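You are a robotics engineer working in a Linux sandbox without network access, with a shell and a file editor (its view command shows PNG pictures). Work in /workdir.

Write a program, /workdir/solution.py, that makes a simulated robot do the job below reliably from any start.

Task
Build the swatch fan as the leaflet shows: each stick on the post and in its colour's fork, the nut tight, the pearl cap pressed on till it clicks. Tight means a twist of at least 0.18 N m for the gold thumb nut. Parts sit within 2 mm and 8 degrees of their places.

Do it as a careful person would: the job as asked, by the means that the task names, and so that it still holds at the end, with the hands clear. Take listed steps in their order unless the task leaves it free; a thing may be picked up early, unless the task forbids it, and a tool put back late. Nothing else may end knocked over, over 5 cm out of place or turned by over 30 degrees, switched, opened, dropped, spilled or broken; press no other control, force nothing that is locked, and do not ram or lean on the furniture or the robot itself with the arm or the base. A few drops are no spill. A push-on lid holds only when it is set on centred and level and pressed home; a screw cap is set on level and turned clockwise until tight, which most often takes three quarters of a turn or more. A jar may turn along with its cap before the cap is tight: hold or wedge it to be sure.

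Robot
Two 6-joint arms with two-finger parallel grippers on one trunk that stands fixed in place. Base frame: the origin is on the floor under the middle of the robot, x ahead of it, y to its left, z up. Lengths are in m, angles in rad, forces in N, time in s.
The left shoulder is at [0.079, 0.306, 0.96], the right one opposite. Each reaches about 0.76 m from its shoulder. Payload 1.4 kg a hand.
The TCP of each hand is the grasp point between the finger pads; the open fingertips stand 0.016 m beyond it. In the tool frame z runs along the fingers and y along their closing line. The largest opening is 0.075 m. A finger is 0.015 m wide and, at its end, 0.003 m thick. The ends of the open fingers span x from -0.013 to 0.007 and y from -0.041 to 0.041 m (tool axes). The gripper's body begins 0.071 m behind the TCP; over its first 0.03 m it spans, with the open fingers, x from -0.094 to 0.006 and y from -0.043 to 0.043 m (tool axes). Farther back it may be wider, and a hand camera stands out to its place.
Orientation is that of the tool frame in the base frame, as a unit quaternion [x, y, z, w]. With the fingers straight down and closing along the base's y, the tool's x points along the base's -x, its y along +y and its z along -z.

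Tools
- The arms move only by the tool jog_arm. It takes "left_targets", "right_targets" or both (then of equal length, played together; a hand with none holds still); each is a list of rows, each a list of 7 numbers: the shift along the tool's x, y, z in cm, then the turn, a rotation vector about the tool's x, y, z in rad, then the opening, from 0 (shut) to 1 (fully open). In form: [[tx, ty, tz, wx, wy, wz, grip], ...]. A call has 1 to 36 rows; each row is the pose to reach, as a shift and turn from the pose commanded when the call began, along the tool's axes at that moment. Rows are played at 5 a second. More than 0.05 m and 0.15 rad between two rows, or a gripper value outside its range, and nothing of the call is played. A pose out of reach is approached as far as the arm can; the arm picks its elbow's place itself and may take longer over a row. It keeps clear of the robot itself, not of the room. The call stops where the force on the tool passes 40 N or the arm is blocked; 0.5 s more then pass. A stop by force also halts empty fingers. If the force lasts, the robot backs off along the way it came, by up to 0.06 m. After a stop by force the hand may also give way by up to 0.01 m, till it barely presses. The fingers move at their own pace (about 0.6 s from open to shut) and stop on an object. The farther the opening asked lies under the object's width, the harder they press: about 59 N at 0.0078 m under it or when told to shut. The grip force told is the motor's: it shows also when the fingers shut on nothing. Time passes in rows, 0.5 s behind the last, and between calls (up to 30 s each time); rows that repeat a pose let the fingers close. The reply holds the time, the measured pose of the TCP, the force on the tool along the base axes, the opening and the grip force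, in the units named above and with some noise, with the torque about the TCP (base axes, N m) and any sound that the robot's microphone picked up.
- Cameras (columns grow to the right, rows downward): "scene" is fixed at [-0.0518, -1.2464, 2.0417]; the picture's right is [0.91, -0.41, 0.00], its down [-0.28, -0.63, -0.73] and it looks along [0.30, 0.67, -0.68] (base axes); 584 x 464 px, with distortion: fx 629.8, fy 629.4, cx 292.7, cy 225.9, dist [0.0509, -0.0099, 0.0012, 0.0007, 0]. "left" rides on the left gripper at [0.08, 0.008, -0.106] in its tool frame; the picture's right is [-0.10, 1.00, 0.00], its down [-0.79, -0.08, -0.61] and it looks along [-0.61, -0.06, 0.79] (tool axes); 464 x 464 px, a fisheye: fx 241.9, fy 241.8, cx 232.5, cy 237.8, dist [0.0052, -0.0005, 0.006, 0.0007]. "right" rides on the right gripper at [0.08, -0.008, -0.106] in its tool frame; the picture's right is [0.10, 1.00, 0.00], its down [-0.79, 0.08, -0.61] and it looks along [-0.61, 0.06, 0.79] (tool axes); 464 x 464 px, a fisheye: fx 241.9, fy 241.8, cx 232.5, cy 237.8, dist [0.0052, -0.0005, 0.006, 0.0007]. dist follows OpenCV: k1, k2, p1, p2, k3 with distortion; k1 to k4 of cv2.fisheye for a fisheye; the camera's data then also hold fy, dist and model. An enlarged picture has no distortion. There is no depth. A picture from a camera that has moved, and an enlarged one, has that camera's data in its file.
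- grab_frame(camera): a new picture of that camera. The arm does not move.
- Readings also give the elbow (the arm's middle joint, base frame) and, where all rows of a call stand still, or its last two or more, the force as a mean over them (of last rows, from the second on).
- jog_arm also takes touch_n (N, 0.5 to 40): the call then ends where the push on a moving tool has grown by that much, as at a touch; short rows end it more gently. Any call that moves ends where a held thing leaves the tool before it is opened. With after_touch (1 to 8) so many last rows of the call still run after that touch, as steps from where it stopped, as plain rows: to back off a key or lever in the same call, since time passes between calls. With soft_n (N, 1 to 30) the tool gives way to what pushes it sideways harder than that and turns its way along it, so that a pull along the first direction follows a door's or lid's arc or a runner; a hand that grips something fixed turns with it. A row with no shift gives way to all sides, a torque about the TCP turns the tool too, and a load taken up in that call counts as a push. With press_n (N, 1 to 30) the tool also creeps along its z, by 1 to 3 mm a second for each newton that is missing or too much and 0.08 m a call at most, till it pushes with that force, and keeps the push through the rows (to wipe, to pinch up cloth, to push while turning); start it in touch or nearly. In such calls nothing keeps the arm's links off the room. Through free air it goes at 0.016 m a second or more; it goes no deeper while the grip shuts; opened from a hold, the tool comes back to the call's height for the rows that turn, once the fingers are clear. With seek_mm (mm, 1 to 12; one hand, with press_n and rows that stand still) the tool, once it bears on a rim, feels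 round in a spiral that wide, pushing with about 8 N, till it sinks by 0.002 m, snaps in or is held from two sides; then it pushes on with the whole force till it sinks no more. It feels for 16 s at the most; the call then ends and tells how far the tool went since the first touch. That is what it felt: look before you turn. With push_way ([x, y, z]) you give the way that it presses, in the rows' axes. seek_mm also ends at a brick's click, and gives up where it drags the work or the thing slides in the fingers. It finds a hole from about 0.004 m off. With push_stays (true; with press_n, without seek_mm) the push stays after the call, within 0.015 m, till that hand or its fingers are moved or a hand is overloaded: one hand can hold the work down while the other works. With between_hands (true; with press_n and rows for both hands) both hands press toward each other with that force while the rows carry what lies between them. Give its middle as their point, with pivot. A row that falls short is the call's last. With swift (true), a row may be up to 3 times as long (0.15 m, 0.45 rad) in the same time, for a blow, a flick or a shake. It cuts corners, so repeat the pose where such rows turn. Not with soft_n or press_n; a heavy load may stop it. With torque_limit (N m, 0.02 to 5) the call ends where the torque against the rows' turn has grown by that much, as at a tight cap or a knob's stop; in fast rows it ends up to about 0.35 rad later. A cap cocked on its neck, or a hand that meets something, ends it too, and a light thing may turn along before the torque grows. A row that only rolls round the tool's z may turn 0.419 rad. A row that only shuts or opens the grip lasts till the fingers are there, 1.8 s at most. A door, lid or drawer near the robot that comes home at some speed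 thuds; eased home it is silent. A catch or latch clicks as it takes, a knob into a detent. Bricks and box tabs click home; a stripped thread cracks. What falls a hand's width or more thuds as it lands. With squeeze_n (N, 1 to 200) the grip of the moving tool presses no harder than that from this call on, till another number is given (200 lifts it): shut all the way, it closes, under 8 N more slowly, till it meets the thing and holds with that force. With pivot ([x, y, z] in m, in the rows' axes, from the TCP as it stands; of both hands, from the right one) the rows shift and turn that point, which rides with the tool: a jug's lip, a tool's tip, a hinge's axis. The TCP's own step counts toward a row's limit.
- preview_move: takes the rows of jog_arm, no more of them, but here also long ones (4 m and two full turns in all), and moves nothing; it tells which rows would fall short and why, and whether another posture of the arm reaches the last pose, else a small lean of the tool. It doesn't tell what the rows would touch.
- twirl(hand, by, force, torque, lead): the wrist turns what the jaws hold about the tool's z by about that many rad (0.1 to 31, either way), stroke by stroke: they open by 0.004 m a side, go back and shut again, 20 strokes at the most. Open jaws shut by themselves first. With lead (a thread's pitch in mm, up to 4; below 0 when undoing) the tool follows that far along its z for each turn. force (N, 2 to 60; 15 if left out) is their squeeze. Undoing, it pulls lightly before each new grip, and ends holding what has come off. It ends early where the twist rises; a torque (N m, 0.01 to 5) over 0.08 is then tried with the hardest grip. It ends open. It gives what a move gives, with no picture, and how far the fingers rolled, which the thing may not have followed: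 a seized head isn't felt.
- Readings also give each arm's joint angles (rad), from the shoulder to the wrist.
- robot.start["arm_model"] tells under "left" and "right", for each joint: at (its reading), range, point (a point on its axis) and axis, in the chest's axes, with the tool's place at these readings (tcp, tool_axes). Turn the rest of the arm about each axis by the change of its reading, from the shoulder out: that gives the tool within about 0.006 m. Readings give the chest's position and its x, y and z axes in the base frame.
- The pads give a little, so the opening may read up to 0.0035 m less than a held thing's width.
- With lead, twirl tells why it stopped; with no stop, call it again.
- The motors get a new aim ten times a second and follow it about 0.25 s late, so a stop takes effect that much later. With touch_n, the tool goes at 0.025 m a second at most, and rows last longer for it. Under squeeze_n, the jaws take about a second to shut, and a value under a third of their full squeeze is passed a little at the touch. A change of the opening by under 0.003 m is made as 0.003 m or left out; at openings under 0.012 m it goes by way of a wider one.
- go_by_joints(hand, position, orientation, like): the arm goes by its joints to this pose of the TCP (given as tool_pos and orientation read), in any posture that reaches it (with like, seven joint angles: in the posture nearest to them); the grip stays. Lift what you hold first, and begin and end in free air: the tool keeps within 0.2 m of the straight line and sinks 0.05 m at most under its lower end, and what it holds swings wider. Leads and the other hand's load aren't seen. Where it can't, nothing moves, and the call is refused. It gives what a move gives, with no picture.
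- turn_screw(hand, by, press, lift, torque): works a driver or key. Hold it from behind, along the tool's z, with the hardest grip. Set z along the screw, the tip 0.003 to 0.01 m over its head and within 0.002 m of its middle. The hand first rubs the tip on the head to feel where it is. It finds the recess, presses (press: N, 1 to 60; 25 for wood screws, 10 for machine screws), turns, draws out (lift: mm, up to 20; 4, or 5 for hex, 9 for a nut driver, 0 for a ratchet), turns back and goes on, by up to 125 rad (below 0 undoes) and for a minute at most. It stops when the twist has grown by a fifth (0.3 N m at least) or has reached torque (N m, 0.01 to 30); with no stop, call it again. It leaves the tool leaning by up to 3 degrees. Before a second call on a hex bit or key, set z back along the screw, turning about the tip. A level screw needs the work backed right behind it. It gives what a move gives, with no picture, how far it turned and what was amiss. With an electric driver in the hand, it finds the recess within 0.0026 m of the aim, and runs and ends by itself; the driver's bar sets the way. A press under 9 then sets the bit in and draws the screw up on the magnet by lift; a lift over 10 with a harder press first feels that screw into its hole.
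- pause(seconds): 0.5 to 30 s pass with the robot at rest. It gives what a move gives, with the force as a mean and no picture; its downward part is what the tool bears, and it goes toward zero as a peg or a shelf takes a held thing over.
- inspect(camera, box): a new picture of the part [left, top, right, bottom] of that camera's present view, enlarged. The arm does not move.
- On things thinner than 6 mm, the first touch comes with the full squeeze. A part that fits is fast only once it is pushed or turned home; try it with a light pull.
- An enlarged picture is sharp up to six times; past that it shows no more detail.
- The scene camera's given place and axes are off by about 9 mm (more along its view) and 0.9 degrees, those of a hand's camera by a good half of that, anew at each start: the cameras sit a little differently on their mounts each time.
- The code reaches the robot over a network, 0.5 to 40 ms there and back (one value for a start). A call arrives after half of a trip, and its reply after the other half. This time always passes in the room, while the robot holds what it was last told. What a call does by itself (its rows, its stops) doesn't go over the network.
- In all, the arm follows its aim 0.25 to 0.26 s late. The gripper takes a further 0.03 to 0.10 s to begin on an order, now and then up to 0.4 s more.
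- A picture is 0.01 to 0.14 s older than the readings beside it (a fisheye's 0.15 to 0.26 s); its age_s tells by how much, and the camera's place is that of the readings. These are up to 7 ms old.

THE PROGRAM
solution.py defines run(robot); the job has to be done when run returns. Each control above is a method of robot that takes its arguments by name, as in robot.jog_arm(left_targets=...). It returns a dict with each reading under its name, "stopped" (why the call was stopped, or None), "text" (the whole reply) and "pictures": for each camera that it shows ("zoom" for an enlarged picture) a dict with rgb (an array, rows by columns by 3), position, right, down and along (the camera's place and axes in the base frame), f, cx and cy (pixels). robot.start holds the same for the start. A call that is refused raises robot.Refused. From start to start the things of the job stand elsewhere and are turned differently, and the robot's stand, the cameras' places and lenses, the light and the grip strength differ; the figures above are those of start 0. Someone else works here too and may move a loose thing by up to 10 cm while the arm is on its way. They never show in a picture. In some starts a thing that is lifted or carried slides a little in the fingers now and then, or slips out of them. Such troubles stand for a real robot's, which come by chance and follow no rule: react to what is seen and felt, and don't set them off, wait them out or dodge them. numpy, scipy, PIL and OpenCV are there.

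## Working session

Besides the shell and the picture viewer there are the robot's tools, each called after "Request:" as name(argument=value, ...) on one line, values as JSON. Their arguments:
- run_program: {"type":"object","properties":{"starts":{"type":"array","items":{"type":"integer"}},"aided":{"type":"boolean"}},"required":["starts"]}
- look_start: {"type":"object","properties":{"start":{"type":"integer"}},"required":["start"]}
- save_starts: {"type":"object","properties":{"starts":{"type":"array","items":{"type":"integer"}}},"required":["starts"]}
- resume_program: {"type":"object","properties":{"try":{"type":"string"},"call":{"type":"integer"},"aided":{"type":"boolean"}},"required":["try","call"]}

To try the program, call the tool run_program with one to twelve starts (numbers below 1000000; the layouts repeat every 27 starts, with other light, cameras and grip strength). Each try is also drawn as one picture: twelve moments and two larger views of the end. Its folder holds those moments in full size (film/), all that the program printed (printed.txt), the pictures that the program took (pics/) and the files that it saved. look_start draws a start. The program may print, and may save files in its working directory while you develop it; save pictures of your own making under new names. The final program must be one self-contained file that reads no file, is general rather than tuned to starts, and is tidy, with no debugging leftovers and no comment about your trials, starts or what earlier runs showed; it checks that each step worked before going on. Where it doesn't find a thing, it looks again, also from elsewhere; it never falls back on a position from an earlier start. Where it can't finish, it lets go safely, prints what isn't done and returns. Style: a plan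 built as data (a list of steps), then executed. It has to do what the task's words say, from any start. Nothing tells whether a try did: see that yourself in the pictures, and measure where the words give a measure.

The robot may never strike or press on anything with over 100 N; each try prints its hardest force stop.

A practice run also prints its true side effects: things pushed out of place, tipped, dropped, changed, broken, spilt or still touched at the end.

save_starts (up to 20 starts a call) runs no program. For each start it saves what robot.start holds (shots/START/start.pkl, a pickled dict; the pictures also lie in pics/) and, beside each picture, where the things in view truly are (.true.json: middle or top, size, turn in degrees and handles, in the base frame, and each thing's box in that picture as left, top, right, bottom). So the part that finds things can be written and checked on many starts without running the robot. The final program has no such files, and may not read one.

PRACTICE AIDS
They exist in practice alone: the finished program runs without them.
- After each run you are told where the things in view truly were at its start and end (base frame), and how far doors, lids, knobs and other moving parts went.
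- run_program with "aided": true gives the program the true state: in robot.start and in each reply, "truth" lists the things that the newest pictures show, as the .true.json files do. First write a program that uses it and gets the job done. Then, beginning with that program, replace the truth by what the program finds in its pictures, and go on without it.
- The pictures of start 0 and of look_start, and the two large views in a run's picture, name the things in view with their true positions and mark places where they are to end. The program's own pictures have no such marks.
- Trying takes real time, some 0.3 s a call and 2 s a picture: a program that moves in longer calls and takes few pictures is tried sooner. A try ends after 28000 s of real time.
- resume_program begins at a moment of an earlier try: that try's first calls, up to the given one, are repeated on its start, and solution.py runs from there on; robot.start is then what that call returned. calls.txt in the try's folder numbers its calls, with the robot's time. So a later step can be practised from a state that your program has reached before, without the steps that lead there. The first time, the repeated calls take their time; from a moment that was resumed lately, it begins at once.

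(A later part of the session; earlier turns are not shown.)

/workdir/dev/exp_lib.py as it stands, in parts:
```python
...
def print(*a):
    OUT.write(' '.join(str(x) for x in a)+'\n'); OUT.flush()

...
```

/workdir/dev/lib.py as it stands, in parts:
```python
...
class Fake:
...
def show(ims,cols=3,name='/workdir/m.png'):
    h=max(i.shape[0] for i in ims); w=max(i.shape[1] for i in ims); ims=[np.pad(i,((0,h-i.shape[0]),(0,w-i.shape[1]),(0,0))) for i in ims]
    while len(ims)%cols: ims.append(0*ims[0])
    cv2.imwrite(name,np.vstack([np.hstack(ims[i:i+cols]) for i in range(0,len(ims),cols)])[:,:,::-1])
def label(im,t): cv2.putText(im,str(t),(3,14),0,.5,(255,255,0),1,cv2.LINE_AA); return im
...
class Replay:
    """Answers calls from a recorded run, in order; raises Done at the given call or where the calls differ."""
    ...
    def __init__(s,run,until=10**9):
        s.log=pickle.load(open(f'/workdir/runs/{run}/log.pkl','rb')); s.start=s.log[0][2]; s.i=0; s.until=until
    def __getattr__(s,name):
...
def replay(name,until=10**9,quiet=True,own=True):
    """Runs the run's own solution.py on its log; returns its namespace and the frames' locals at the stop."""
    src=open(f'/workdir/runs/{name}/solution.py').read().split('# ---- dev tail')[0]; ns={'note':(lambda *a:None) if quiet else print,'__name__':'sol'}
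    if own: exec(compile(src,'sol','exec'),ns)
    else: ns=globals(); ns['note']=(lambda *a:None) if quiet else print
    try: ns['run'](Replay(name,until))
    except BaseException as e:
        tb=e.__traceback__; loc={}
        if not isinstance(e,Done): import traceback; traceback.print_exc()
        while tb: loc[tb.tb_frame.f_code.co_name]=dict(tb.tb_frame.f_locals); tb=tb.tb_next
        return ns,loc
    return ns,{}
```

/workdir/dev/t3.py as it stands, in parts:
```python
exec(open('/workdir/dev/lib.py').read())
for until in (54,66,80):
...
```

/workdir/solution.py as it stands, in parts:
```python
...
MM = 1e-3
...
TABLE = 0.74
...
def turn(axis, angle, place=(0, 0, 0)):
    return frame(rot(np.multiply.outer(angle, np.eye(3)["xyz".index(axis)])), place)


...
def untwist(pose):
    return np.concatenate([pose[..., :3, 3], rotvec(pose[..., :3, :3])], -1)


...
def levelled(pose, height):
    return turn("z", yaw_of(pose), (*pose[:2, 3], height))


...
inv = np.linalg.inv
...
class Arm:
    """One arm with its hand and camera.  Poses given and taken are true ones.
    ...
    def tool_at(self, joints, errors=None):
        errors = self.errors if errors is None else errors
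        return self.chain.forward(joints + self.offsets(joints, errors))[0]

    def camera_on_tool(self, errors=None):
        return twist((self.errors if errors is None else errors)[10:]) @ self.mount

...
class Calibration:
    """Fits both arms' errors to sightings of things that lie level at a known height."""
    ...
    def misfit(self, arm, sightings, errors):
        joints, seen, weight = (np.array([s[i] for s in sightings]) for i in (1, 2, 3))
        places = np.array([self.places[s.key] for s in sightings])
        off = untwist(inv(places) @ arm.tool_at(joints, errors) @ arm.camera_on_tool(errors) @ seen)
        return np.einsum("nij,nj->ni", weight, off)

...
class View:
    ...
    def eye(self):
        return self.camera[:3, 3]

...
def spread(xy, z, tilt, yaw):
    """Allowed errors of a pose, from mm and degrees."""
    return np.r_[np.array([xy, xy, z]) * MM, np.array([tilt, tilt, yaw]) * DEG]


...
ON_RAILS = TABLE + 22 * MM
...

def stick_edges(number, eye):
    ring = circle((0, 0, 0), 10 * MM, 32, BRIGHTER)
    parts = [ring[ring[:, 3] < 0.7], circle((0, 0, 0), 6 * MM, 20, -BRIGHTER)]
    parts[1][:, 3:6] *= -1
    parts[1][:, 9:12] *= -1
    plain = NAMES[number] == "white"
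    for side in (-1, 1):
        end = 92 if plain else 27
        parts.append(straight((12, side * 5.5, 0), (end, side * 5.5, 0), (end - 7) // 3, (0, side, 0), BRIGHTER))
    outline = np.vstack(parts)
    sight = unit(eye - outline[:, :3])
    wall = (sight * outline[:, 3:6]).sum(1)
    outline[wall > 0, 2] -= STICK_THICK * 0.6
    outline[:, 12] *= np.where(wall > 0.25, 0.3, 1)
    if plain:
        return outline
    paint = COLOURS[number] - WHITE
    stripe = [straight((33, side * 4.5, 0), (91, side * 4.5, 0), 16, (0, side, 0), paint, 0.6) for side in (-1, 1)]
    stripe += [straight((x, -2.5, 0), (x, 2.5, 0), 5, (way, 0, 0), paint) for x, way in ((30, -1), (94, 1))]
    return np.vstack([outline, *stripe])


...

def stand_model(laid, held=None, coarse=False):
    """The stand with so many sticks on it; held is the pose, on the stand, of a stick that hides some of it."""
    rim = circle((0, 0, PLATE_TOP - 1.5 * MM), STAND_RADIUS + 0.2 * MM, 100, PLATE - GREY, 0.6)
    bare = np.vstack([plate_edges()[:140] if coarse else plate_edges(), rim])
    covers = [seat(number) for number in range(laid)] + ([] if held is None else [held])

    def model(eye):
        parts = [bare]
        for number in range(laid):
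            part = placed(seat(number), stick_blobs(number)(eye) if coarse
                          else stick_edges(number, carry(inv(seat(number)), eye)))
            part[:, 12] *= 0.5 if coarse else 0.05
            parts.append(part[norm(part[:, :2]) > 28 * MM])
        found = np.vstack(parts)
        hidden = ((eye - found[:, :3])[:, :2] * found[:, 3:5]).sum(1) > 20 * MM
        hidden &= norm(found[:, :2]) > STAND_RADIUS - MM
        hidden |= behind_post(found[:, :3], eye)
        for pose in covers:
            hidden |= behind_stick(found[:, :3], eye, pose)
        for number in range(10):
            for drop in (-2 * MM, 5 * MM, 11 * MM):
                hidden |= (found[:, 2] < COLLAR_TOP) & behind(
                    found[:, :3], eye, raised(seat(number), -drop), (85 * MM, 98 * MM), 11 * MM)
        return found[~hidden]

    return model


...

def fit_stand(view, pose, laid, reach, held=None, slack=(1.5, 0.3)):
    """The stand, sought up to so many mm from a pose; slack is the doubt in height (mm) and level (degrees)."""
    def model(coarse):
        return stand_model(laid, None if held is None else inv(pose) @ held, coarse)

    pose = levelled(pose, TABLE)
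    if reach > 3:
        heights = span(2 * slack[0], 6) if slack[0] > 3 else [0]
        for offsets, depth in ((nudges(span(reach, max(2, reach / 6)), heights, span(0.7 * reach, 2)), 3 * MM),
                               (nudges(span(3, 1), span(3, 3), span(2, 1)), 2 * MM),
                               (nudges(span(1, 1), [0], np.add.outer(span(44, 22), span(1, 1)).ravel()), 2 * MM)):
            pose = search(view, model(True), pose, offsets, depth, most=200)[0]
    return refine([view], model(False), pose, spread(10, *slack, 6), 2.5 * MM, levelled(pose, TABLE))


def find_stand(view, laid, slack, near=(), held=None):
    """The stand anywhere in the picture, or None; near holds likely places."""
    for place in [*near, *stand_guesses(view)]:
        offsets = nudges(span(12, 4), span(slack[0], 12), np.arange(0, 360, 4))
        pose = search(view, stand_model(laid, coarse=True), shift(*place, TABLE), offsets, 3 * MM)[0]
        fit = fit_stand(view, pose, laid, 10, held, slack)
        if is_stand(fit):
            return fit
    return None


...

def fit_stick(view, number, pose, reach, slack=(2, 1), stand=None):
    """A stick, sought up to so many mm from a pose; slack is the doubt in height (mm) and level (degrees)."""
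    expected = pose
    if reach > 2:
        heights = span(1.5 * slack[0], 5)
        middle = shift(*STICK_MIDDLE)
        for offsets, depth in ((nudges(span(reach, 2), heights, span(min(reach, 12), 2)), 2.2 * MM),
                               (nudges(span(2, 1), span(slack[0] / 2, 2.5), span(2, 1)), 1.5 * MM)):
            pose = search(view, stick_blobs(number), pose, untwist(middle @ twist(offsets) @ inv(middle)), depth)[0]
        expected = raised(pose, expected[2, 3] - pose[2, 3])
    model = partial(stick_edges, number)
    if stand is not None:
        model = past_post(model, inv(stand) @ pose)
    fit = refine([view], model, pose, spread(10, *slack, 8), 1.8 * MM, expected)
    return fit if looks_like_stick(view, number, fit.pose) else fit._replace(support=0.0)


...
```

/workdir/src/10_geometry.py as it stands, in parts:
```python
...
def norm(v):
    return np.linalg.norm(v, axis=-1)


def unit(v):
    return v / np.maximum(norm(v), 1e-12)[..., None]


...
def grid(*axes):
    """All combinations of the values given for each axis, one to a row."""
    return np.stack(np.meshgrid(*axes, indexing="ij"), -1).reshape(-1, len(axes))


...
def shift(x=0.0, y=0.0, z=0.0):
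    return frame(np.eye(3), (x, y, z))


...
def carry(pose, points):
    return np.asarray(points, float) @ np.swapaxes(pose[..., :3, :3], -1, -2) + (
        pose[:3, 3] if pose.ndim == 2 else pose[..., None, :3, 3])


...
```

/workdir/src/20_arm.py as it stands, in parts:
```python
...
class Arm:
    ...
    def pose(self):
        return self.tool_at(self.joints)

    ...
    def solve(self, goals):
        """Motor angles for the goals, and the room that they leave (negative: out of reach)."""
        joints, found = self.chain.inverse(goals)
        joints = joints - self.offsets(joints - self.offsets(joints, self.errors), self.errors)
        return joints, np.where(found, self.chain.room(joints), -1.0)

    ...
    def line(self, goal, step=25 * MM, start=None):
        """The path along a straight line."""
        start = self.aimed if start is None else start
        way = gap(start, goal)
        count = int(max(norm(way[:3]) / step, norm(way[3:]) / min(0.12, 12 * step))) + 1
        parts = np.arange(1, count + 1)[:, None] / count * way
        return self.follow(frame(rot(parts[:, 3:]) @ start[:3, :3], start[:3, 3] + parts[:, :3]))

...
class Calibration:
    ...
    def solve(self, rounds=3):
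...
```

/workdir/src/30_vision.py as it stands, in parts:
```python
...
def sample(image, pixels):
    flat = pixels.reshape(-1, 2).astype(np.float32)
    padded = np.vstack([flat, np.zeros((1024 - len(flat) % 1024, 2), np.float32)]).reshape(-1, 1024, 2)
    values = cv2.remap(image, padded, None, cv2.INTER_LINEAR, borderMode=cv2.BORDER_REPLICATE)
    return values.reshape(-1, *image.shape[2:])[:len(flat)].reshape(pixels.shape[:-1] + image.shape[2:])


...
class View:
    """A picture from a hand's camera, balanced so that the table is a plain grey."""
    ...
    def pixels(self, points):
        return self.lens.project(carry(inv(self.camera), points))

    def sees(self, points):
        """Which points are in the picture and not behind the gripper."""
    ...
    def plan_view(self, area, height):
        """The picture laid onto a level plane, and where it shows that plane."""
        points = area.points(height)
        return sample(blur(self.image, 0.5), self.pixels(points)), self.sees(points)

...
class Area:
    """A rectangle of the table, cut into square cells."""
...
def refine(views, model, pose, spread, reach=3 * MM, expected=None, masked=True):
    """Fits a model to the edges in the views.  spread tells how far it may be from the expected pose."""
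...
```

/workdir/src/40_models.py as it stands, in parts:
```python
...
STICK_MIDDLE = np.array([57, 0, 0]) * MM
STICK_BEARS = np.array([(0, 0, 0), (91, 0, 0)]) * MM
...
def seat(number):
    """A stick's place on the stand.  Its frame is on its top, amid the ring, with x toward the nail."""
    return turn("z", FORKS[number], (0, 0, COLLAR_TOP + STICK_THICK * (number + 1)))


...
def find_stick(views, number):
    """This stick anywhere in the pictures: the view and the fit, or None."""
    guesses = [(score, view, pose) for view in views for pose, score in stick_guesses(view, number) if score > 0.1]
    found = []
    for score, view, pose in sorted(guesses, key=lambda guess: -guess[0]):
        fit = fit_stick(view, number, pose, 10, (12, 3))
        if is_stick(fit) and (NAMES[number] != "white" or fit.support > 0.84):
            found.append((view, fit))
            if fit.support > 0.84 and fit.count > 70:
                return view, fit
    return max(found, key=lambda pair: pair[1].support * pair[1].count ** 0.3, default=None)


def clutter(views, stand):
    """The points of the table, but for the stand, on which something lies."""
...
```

View /workdir/m.png

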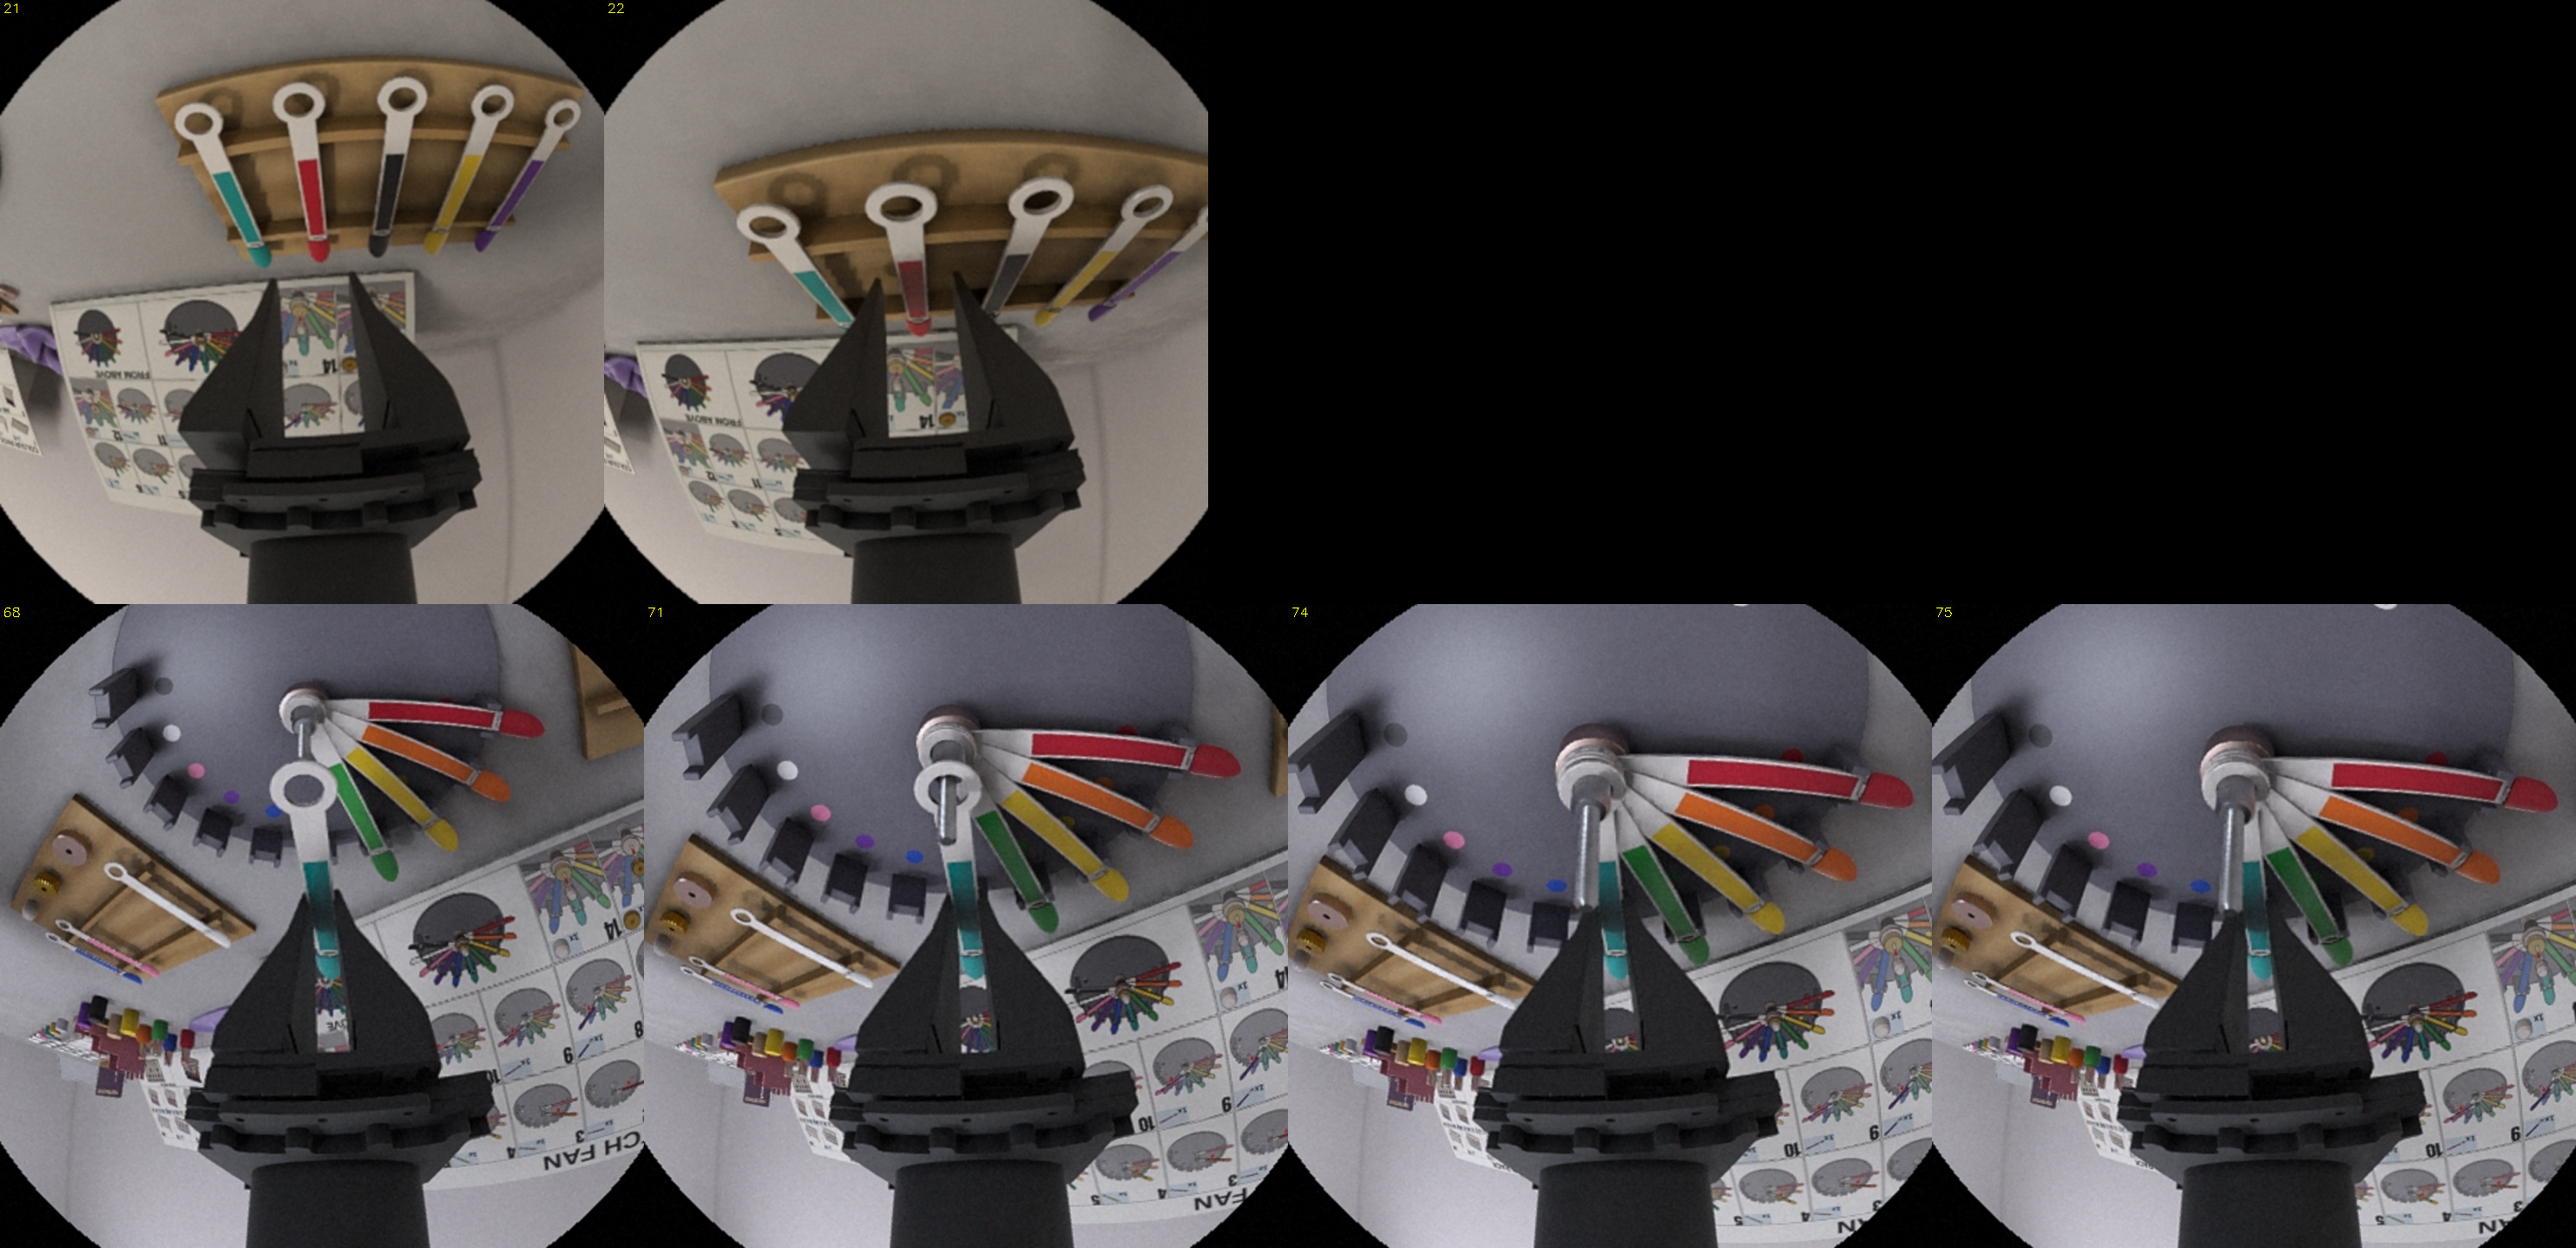

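```bash
cd /workdir; cat > dev/t4.py <<'EOF'
exec(open('/workdir/dev/lib.py').read())
import sys
# collect sightings with wide priors from a replay
def collect(run):
    src=open(f'/workdir/runs/{run}/solution.py').read().split('# ---- dev tail')[0]; ns={'note':lambda *a:None,'__name__':'sol'}
    exec(compile(src,'sol','exec'),ns)
    S=[]; fs=ns['fit_stand']; ft=ns['fit_stick']; state={'key':0}
    def fit_stand(view,pose,laid,reach,held=None,slack=(1.5,.3)):
        f=fs(view,pose,laid,reach,held,slack)
        if ns['is_stand'](f) and f.support>.85:
            g=ns['refine']([view],ns['stand_model'](laid,None if held is None else inv(f.pose)@held),f.pose,spread(20,20,5,5),1.5*MM)
            S.append(('stand',state['key'],view.arm.side,view.joints,inv(view.camera)@g.pose,g.information,view,g.pose))
        return f
    def fit_stick(view,number,pose,reach,slack=(2,1),stand=None):
        f=ft(view,number,pose,reach,slack,stand)
        if stand is None and f.support>.8 and slack[0]<5:
            g=ns['refine']([view],lambda e:ns['stick_edges'](number,e),f.pose,spread(20,20,3,5),1.2*MM)
            S.append(('stick',number,view.arm.side,view.joints,inv(view.camera)@g.pose,g.information,view,g.pose))
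        return f
    ns['fit_stand']=fit_stand; ns['fit_stick']=fit_stick
    cs=ns['Job'].carry_stand
    def carry_stand(self,*a): state['key']+=1; return cs(self,*a)
    ns['Job'].carry_stand=carry_stand
    J=ns['Job']; jobs=[]
    def mk(r): jobs.append(J(r)); return jobs[-1]
    ns['Job']=mk
    try: ns['run'](Replay(run))
    except BaseException as e: print(repr(e))
    job=jobs[0]
    out=[s[:6] for s in S]
    pickle.dump((out,[(a.side,a.errors,a.mount,a.mount_weight) for a in job.arms],job.robot.start),open(f'/tmp/S_{run}.pkl','wb'))
    print(run,len(out))
for r in sys.argv[1:]: collect(r)
EOF
(python3 dev/t4.py 013_start6 013_start5 & python3 dev/t4.py 013_start1 013_start10; wait)
cat > dev/t5.py <<'EOF'
exec(open('/workdir/dev/lib.py').read())
from scipy.optimize import least_squares
for run in sys.argv[1:]:
    S,A,start=pickle.load(open(f'/tmp/S_{run}.pkl','rb'))
    arms={}
    for side,e,m,w in A:
        a=Arm(Fake(start),side); a.errors=e; a.mount=m; a.mount_weight=w; arms[side]=a
    keys=sorted({s[:2] for s in S}); P0={}
    for s in S:
        a=arms[s[2]]; P0.setdefault(s[:2],levelled(a.tool_at(s[3])@a.camera_on_tool()@s[4],TABLE if s[0]=='stand' else ON_RAILS))
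    Wt=[np.linalg.cholesky(inv(inv(s[5]+np.eye(6))+np.diag(Calibration.PLAY**2))).T for s in S]
    def offs(x):
        out=[]
        for k,side in enumerate(('left','right')):
            a=arms[side]; e=x[16*k:16*k+16]; idx=[i for i,s in enumerate(S) if s[2]==side]
            seen=np.array([S[i][4] for i in idx]); sc=np.array([x[32] if S[i][0]=='stand' else x[33] for i in idx])
            seen=seen.copy(); seen[:,:3,3]*=(1+sc)[:,None]
            pl=np.array([P0[S[i][:2]] for i in idx]); d=np.array([x[36+3*keys.index(S[i][:2]):][:3] for i in idx])
            dz=np.array([x[34] if S[i][0]=='stand' else x[35] for i in idx])
            pl=pl@turn('z',d[:,2],np.c_[d[:,:2],dz])
            o=untwist(inv(pl)@a.tool_at(np.array([S[i][3] for i in idx]),e)@a.camera_on_tool(e)@seen)
            out+=list(zip(idx,o))
        return np.array([o for i,o in sorted(out,key=lambda t:t[0])])
    for name,free in (('none',[1e-6]*4),('scales',[.05,.05,1e-6,1e-6]),('stand scale',[.05,1e-6,1e-6,1e-6]),('stand z',[1e-6,1e-6,.02,1e-6])):
        def f(x):
            r=[np.einsum('nij,nj->ni',np.array(Wt),offs(x)).ravel(),x[32:36]/free]
            for k,side in enumerate(('left','right')):
                e=x[16*k:16*k+16]; r+=[e[:10]/Calibration.SPREAD,arms[side].mount_weight@e[10:]]
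            return np.concatenate(r)
        x=np.r_[arms['left'].errors,arms['right'].errors,np.zeros(4+3*len(keys))]
        r=least_squares(f,x,loss='soft_l1',f_scale=2,x_scale='jac',max_nfev=25)
        o=offs(r.x); st=np.array([s[0]=='stick' for s in S])
        print(run,name,'cost %.0f'%r.cost,'n',len(S),'scales%',r.x[32:34]*100,'dz',r.x[34:36]*1e3,'rms stand',np.sqrt((o[~st]**2).mean(0))*[1e3,1e3,1e3,57,57,57],'stick mean',o[st].mean(0)[2:5]*[1e3,57,57] if st.any() else '')
        print('      mount',r.x[10:16]*[1e3,1e3,1e3,57,57,57],r.x[26:32]*[1e3,1e3,1e3,57,57,57])
EOF
python3 dev/t5.py 013_start6 013_start1 013_start5 013_start10
```

```text
Trouble('the red stick could not be picked up')
013_start1 21
Trouble('the stand does not go where it should')
013_start10 27
Trouble('the teal stick is not seen in the hand')
013_start6 68
Trouble('the stand does not go where it should')
013_start5 27
013_start6 none cost 250 n 68 scales% [ 0. -0.] dz [ 0. -0.] rms stand [0.708 0.489 0.86  0.179 0.228 0.15 ] stick mean [-4.1   -0.528 -1.034]
      mount [-0.099 -0.008 -0.229 -0.154 -0.484 -0.093] [ 0.011  0.419 -0.239  0.179 -0.912  0.096]
013_start6 scales cost 204 n 68 scales% [ 0.066 -2.609] dz [ 0. -0.] rms stand [0.703 0.495 0.789 0.184 0.208 0.151] stick mean [-1.634 -0.521 -0.893]
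      mount [ 0.046 -0.074  0.019 -0.133 -0.443 -0.076] [ 0.072  0.535 -0.131  0.176 -0.894  0.088]
013_start6 stand scale cost 237 n 68 scales% [ 0.747 -0.   ] dz [ 0. -0.] rms stand [0.722 0.524 0.835 0.177 0.223 0.149] stick mean [-3.162 -0.521 -0.993]
      mount [ 0.257 -0.017 -0.706 -0.148 -0.502 -0.098] [ 0.351  0.439 -0.936  0.143 -0.927  0.092]
013_start6 stand z cost 211 n 68 scales% [ 0. -0.] dz [ 3.383 -0.   ] rms stand [0.704 0.504 0.776 0.177 0.236 0.149] stick mean [-1.829 -0.532 -0.906]
      mount [-0.095 -0.064 -0.14  -0.142 -0.477 -0.083] [ 0.027  0.496 -0.277  0.182 -0.91   0.096]
013_start1 none cost 63 n 21 scales% [ 0. -0.] dz [ 0. -0.] rms stand [0.604 0.632 0.784 0.195 0.21  0.18 ] stick mean [-1.883 -0.033 -0.605]
      mount [-0.003 -0.016 -0.157  0.033 -0.667  0.024] [-0.174  0.082  0.492 -0.435 -0.456 -0.271]
013_start1 scales cost 54 n 21 scales% [ 0.122 -2.585] dz [-0. -0.] rms stand [0.579 0.61  0.624 0.169 0.208 0.179] stick mean [-0.85   0.031 -0.427]
      mount [ 0.075 -0.009 -0.1    0.125 -0.811  0.075] [-0.137  0.081  0.419 -0.439 -0.462 -0.273]
013_start1 stand scale cost 60 n 21 scales% [ 0.512 -0.   ] dz [ 0. -0.] rms stand [0.67  0.645 0.753 0.173 0.221 0.175] stick mean [-1.601 -0.039 -0.57 ]
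      mount [ 0.086 -0.032 -0.315  0.065 -0.678  0.041] [-0.018  0.064  0.203 -0.462 -0.484 -0.286]
013_start1 stand z cost 56 n 21 scales% [ 0. -0.] dz [ 2.702 -0.   ] rms stand [0.643 0.603 0.635 0.177 0.207 0.18 ] stick mean [-0.991  0.014 -0.443]
      mount [ 0.048 -0.027 -0.163  0.086 -0.765  0.054] [-0.16   0.099  0.381 -0.411 -0.467 -0.257]
013_start5 none cost 77 n 27 scales% [-0. -0.] dz [-0.  0.] rms stand [0.562 0.509 0.715 0.13  0.152 0.189] stick mean 
      mount [-0.071 -0.292 -0.089 -0.046 -0.196 -0.01 ] [ 0.388 -0.044  0.153 -0.042 -0.908 -0.012]
013_start5 scales cost 76 n 27 scales% [-0.317  0.   ] dz [-0.  0.] rms stand [0.56  0.495 0.705 0.126 0.154 0.193] stick mean 
      mount [-0.219 -0.317  0.123 -0.071 -0.195 -0.016] [ 0.253 -0.048  0.301 -0.063 -0.904 -0.028]
013_start5 stand scale cost 76 n 27 scales% [-0.317 -0.   ] dz [-0. -0.] rms stand [0.56  0.495 0.705 0.126 0.154 0.193] stick mean 
      mount [-0.219 -0.317  0.123 -0.071 -0.195 -0.016] [ 0.253 -0.048  0.301 -0.063 -0.904 -0.028]
013_start5 stand z cost 76 n 27 scales% [-0.  0.] dz [-3.47  0.  ] rms stand [0.557 0.503 0.723 0.131 0.149 0.19 ] stick mean 
      mount [-0.051 -0.28   0.021 -0.062 -0.195 -0.017] [ 0.379 -0.045  0.216 -0.079 -0.917 -0.033]
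013_start10 none cost 67 n 27 scales% [-0.  0.] dz [-0. -0.] rms stand [0.497 0.681 0.419 0.161 0.219 0.126] stick mean 
      mount [-0.032  0.582 -0.639  0.437 -0.598  0.228] [ 0.106  0.097 -0.242 -0.029 -0.051 -0.01 ]
013_start10 scales cost 65 n 27 scales% [-0.627  0.   ] dz [-0. -0.] rms stand [0.484 0.714 0.443 0.164 0.206 0.131] stick mean 
      mount [-0.32   0.555 -0.089  0.407 -0.595  0.217] [ 0.008  0.138 -0.062  0.035 -0.054  0.018]
013_start10 stand scale cost 65 n 27 scales% [-0.627 -0.   ] dz [-0.  0.] rms stand [0.484 0.714 0.443 0.164 0.206 0.131] stick mean 
      mount [-0.32   0.555 -0.089  0.407 -0.595  0.217] [ 0.008  0.138 -0.062  0.035 -0.054  0.018]
013_start10 stand z cost 64 n 27 scales% [-0. -0.] dz [-4.264 -0.   ] rms stand [0.509 0.681 0.397 0.168 0.217 0.126] stick mean 
      mount [ 0.068  0.576 -0.248  0.433 -0.569  0.225] [ 0.099  0.079 -0.148 -0.076 -0.081 -0.036]
```

```bash
cd /workdir; cat > dev/t6.py <<'EOF'
exec(open('/workdir/dev/lib.py').read())
run='013_start6'
ns,loc=replay(run,169); job=loc['run']['job']
L=pickle.load(open(f'/workdir/runs/{run}/log.pkl','rb')); P=[e for e in L if e[2].get('pictures')]
def view(n):
    side,pic=list(P[n][2]['pictures'].items())[0]; return View(pic,[a for a in job.arms if a.side==side][0])
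def rect(v,pose):
    xs=np.arange(-15,130,.125); ys=np.arange(-14,14,.125)
    pts=grid(ys,xs,[0])[:,[1,0,2]].reshape(len(ys),len(xs),3)*MM
    im=np.clip(sample(v.image,v.pixels(carry(pose,pts))),0,255).astype(np.uint8).copy()
    for x in (-10,-6,0,6,10,30,94,124): cv2.line(im,(int((x+15)*8),0),(int((x+15)*8),12),(0,255,0)); im[108:116:2,int((x+15)*8)]=(0,255,0)
    for y in (-10,-5.5,-4.5,4.5,5.5,10): im[int((y+14)*8),::16]=(0,255,0)
    return im
ims=[]
# on the stand
for n,laid,k in ((65,4,0),(65,4,1),(54,3,0),(43,2,0)):
    v=view(n); f=fit_stand(v,job.stand,laid,5); ims.append(label(rect(v,f.pose@seat(k)),f'stand {n} {k}'))
    g=refine([v],partial(stick_edges,k),f.pose@seat(k),spread(20,20,.01,5),1.5*MM); print(n,k,untwist(inv(f.pose@seat(k))@g.pose)*[1e3,1e3,1e3,57,57,57])
for n,k,p in ((24,0,(.429,.206)),(24,9,(.429,.246)),(35,1,(.4635,-.264)),(35,7,(.4625,-.304))):
    v=view(n); pose=shift(*p,ON_RAILS)@shift(*-STICK_MIDDLE)
    f=fit_stick(v,k,pose,8,(3,1)); g=refine([v],partial(stick_edges,k),levelled(f.pose,ON_RAILS),spread(20,.01,.01,5),3*MM)
    print(n,k,f.pose[2,3],f.support,g.support); ims.append(label(rect(v,g.pose),f'board {n} {k}'))
show(ims,1)
EOF
python3 dev/t6.py
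```

```text
65 0 [-0.156 -0.282 -0.743  0.    -0.     0.205]
65 1 [-0.635 -0.059 -0.264  0.     0.     0.434]
54 0 [-0.155 -0.616 -0.895  0.     0.     0.421]
43 0 [ 1.413  0.1   -1.678 -0.     0.    -0.449]
24 0 0.7581307551776607 0.91921664626683 0.6303549571603428
24 9 0.7586291076219978 1.0 0.7340153452685422
35 1 0.757482270720655 0.9230769230769231 0.5848806366047746
35 7 0.7577857216231558 0.892904953145917 0.5809906291834004
```

View /workdir/m.png

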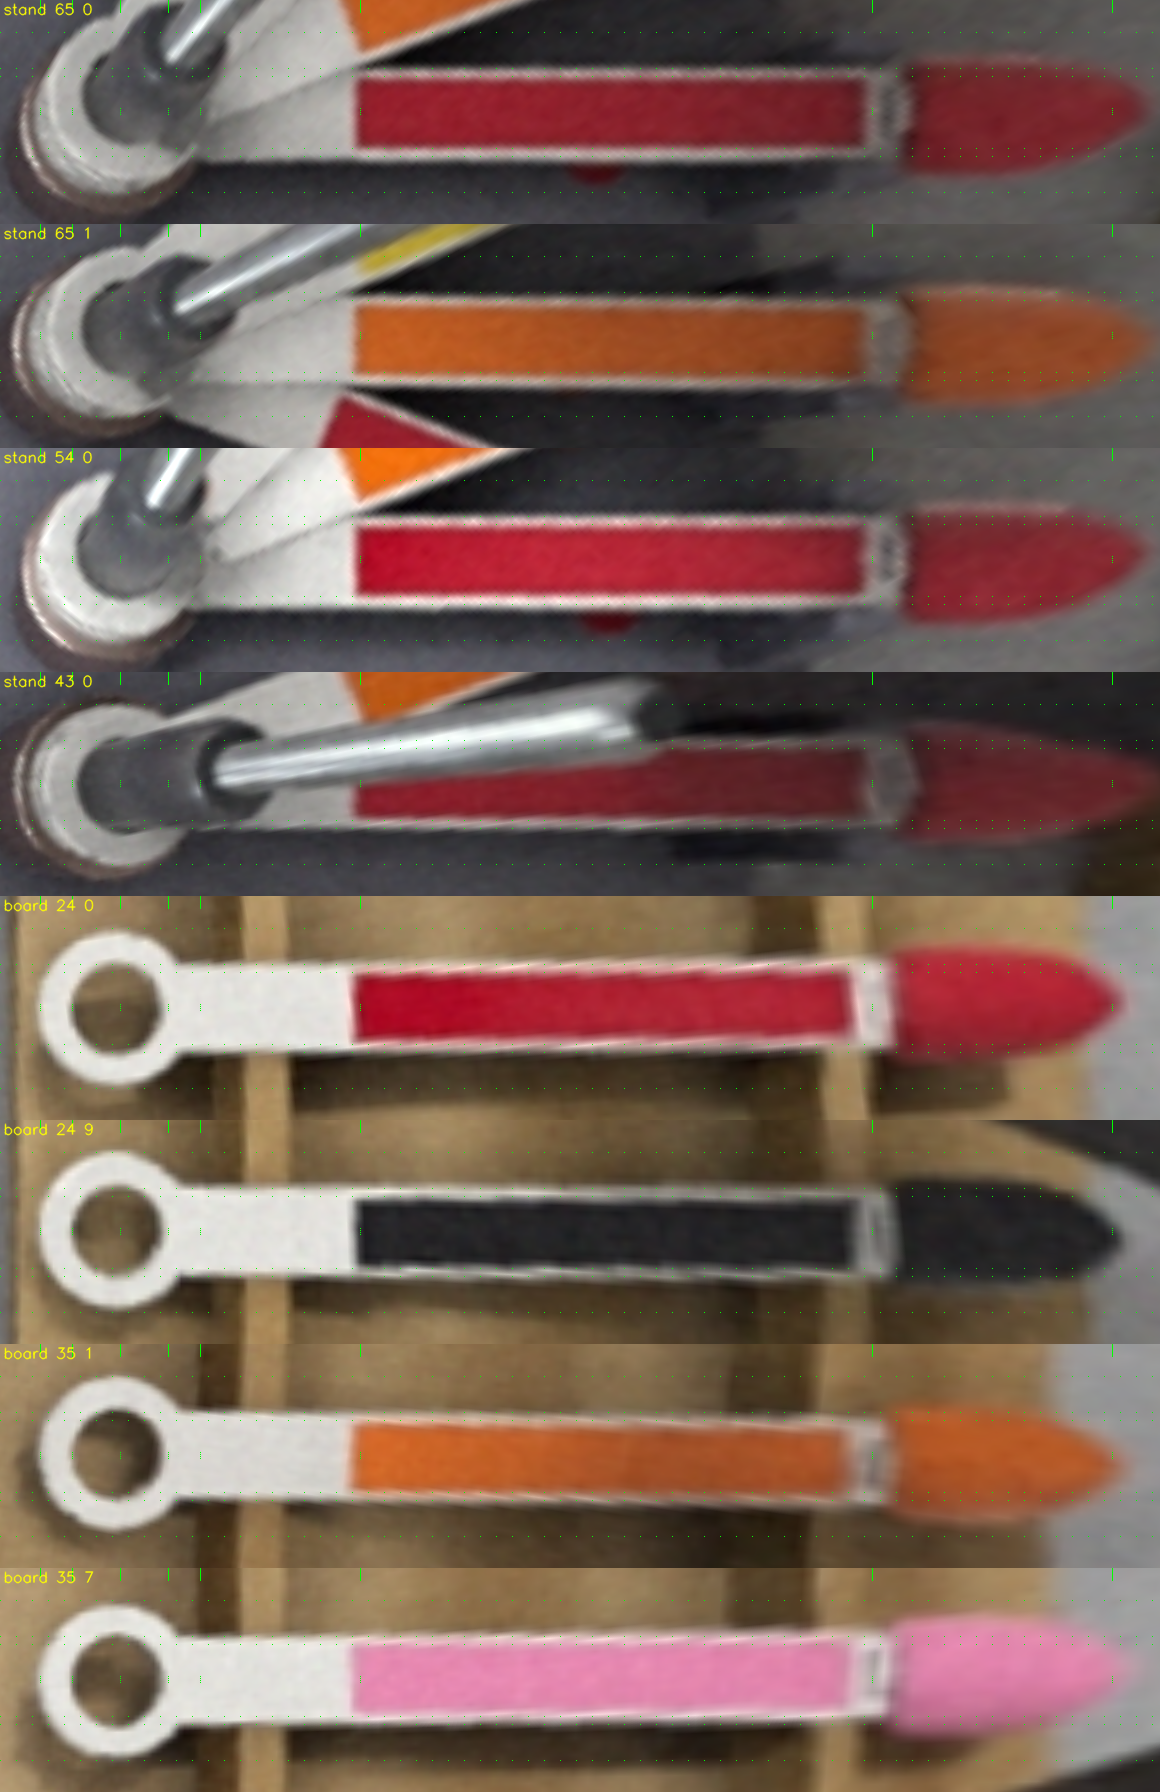

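```bash
cd /workdir; cat > dev/t7.py <<'EOF'
exec(open('/workdir/dev/lib.py').read())
class V2(View):
    camera=None; tool=None
for run,until,pics in (('013_start6',46,range(6,22)),('013_start1',38,range(5,19)),('013_start5',38,range(5,19)),('013_start10',38,range(5,19))):
    ns,loc=replay(run,until); job=loc['run']['job']
    L=pickle.load(open(f'/workdir/runs/{run}/log.pkl','rb')); P=[e for e in L if e[2].get('pictures')]
    vs=[]; cal=[]
    for n in pics:
        side,pic=list(P[n][2]['pictures'].items())[0]; v=View(pic,[a for a in job.arms if a.side==side][0])
        f=fit_stand(v,job.stand,0,6,None,(5,2))
        if f.support<.85: continue
        w=V2(pic,v.arm); fix=job.stand@inv(f.pose); w.camera=fix@v.camera; w.tool=fix@v.tool; vs.append(w); cal.append(v)
    for k in (0,4,8,3,1):
        out=[]
        for group in (vs,cal):
            pose=job.sticks[k]; good=[v for v in group if v.sees(carry(pose,STICK_BEARS)).all()]
            # triangulate the ring's middle and the stripe's ends from single-view fits
            rays=[]
            for v in good:
                f=fit_stick(v,k,pose,4,(4,1))
                if f.support>.8: rays.append((v.eye,carry(f.pose,np.array([(0,0,0),(30,0,0),(94,0,0)])*MM),f.pose[2,3]))
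            if len(rays)<4: continue
            X=[]
            for j in range(3):
                A=np.zeros((3,3)); b=np.zeros(3)
                for e,p,_ in rays: d=unit(p[j]-e); M=np.eye(3)-np.outer(d,d); A+=M; b+=M@e
                X.append(np.linalg.solve(A,b))
            X=np.array(X); out+=[len(rays),(X[:,2]*1e3-740).round(1),(norm(X[1:]-X[0])*1e3).round(1),'single %.1f |'%(np.mean([r[2] for r in rays])*1e3-740)]
        print(run,k,*out)
EOF
python3 dev/t7.py
```

```text
013_start6 0 5 [22.2 22.1 22. ] [29.8 93.4] single 21.0 | 5 [24.7 24.7 24.8] [29.6 92.6] single 21.7 |
013_start6 4 7 [22.2 22.4 22.8] [29.7 92.8] single 20.5 | 7 [24.2 24.  23.4] [29.6 93. ] single 20.6 |
013_start6 8 11 [22.2 22.  21.7] [29.8 93.7] single 20.6 | 11 [21.7 21.5 21. ] [29.9 94. ] single 20.4 |
013_start6 3 4 [21.9 21.6 20.7] [29.8 93.8] single 19.3 | 5 [21.1 20.9 20.7] [29.5 92.3] single 18.5 |
013_start6 1 5 [22.8 23.4 24.9] [28.8 89.3] single 20.2 | 5 [22.  22.5 23.8] [29.  89.8] single 19.7 |
013_start1 0 7 [22.  22.6 24.1] [29.2 90.6] single 20.8 | 7 [22.7 22.9 23.5] [29.5 91.8] single 21.0 |
013_start1 4 10 [22.1 22.3 22.7] [29.6 92.5] single 20.5 | 10 [22.3 22.6 23.3] [29.4 91.8] single 20.5 |
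013_start1 8 10 [22.2 22.2 22. ] [30.  93.9] single 21.7 | 10 [22.8 22.7 22.5] [29.9 93.8] single 21.9 |
013_start1 3
013_start1 1
013_start5 0 5 [22.1 22.1 22.2] [29.7 92.8] single 20.5 | 5 [24.9 23.6 20.9] [30.8 97.7] single 20.6 |
013_start5 4 8 [22.1 22.4 22.9] [29.5 92.3] single 20.4 | 8 [22.9 23.1 23.4] [29.5 92.2] single 20.4 |
013_start5 8 10 [22.4 22.2 21.7] [29.9 93.9] single 20.5 | 10 [22.2 21.9 21.4] [30.  94.3] single 21.0 |
013_start5 3 4 [23.3 23.  22.6] [29.4 92. ] single 19.0 | 4 [23.  22.5 21.7] [29.7 93.1] single 19.0 |
013_start5 1
013_start10 0
013_start10 4
013_start10 8 6 [22.3 22.3 22.3] [29.9 93.5] single 21.7 | 6 [21.7 21.6 21.5] [30.1 94.2] single 21.9 |
013_start10 3
013_start10 1
```

```bash
cd /workdir; cat > dev/t8.py <<'EOF'
exec(open('/workdir/dev/lib.py').read())
ims=[]
for run in ('013_start1','013_start5','013_start10','013_start6'):
    ns,loc=replay(run,47 if '6' in run else 39); job=loc['run']['job']
    area=Area((.25,.75),(-.45,.45),1.5*MM)
    vs=job.surveys
    ob=clutter(vs,job.stand)
    for v in vs:
        im,sh=v.plan_view(area,TABLE+4*MM); im=np.clip(im*(.4+.6*sh[...,None]),0,255).astype(np.uint8)
        ij=((ob-[.25,-.45])/1.5e-3).round().astype(int); ij=ij[(ij>=0).all(1)&(ij<im.shape[:2]).all(1)]; im[ij[:,0],ij[:,1]]=(255,0,0)
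        ims.append(label(np.ascontiguousarray(im[::-1,::-1]),run))
show(ims,2)
EOF
python3 dev/t8.py
```

```text
(no output)
```

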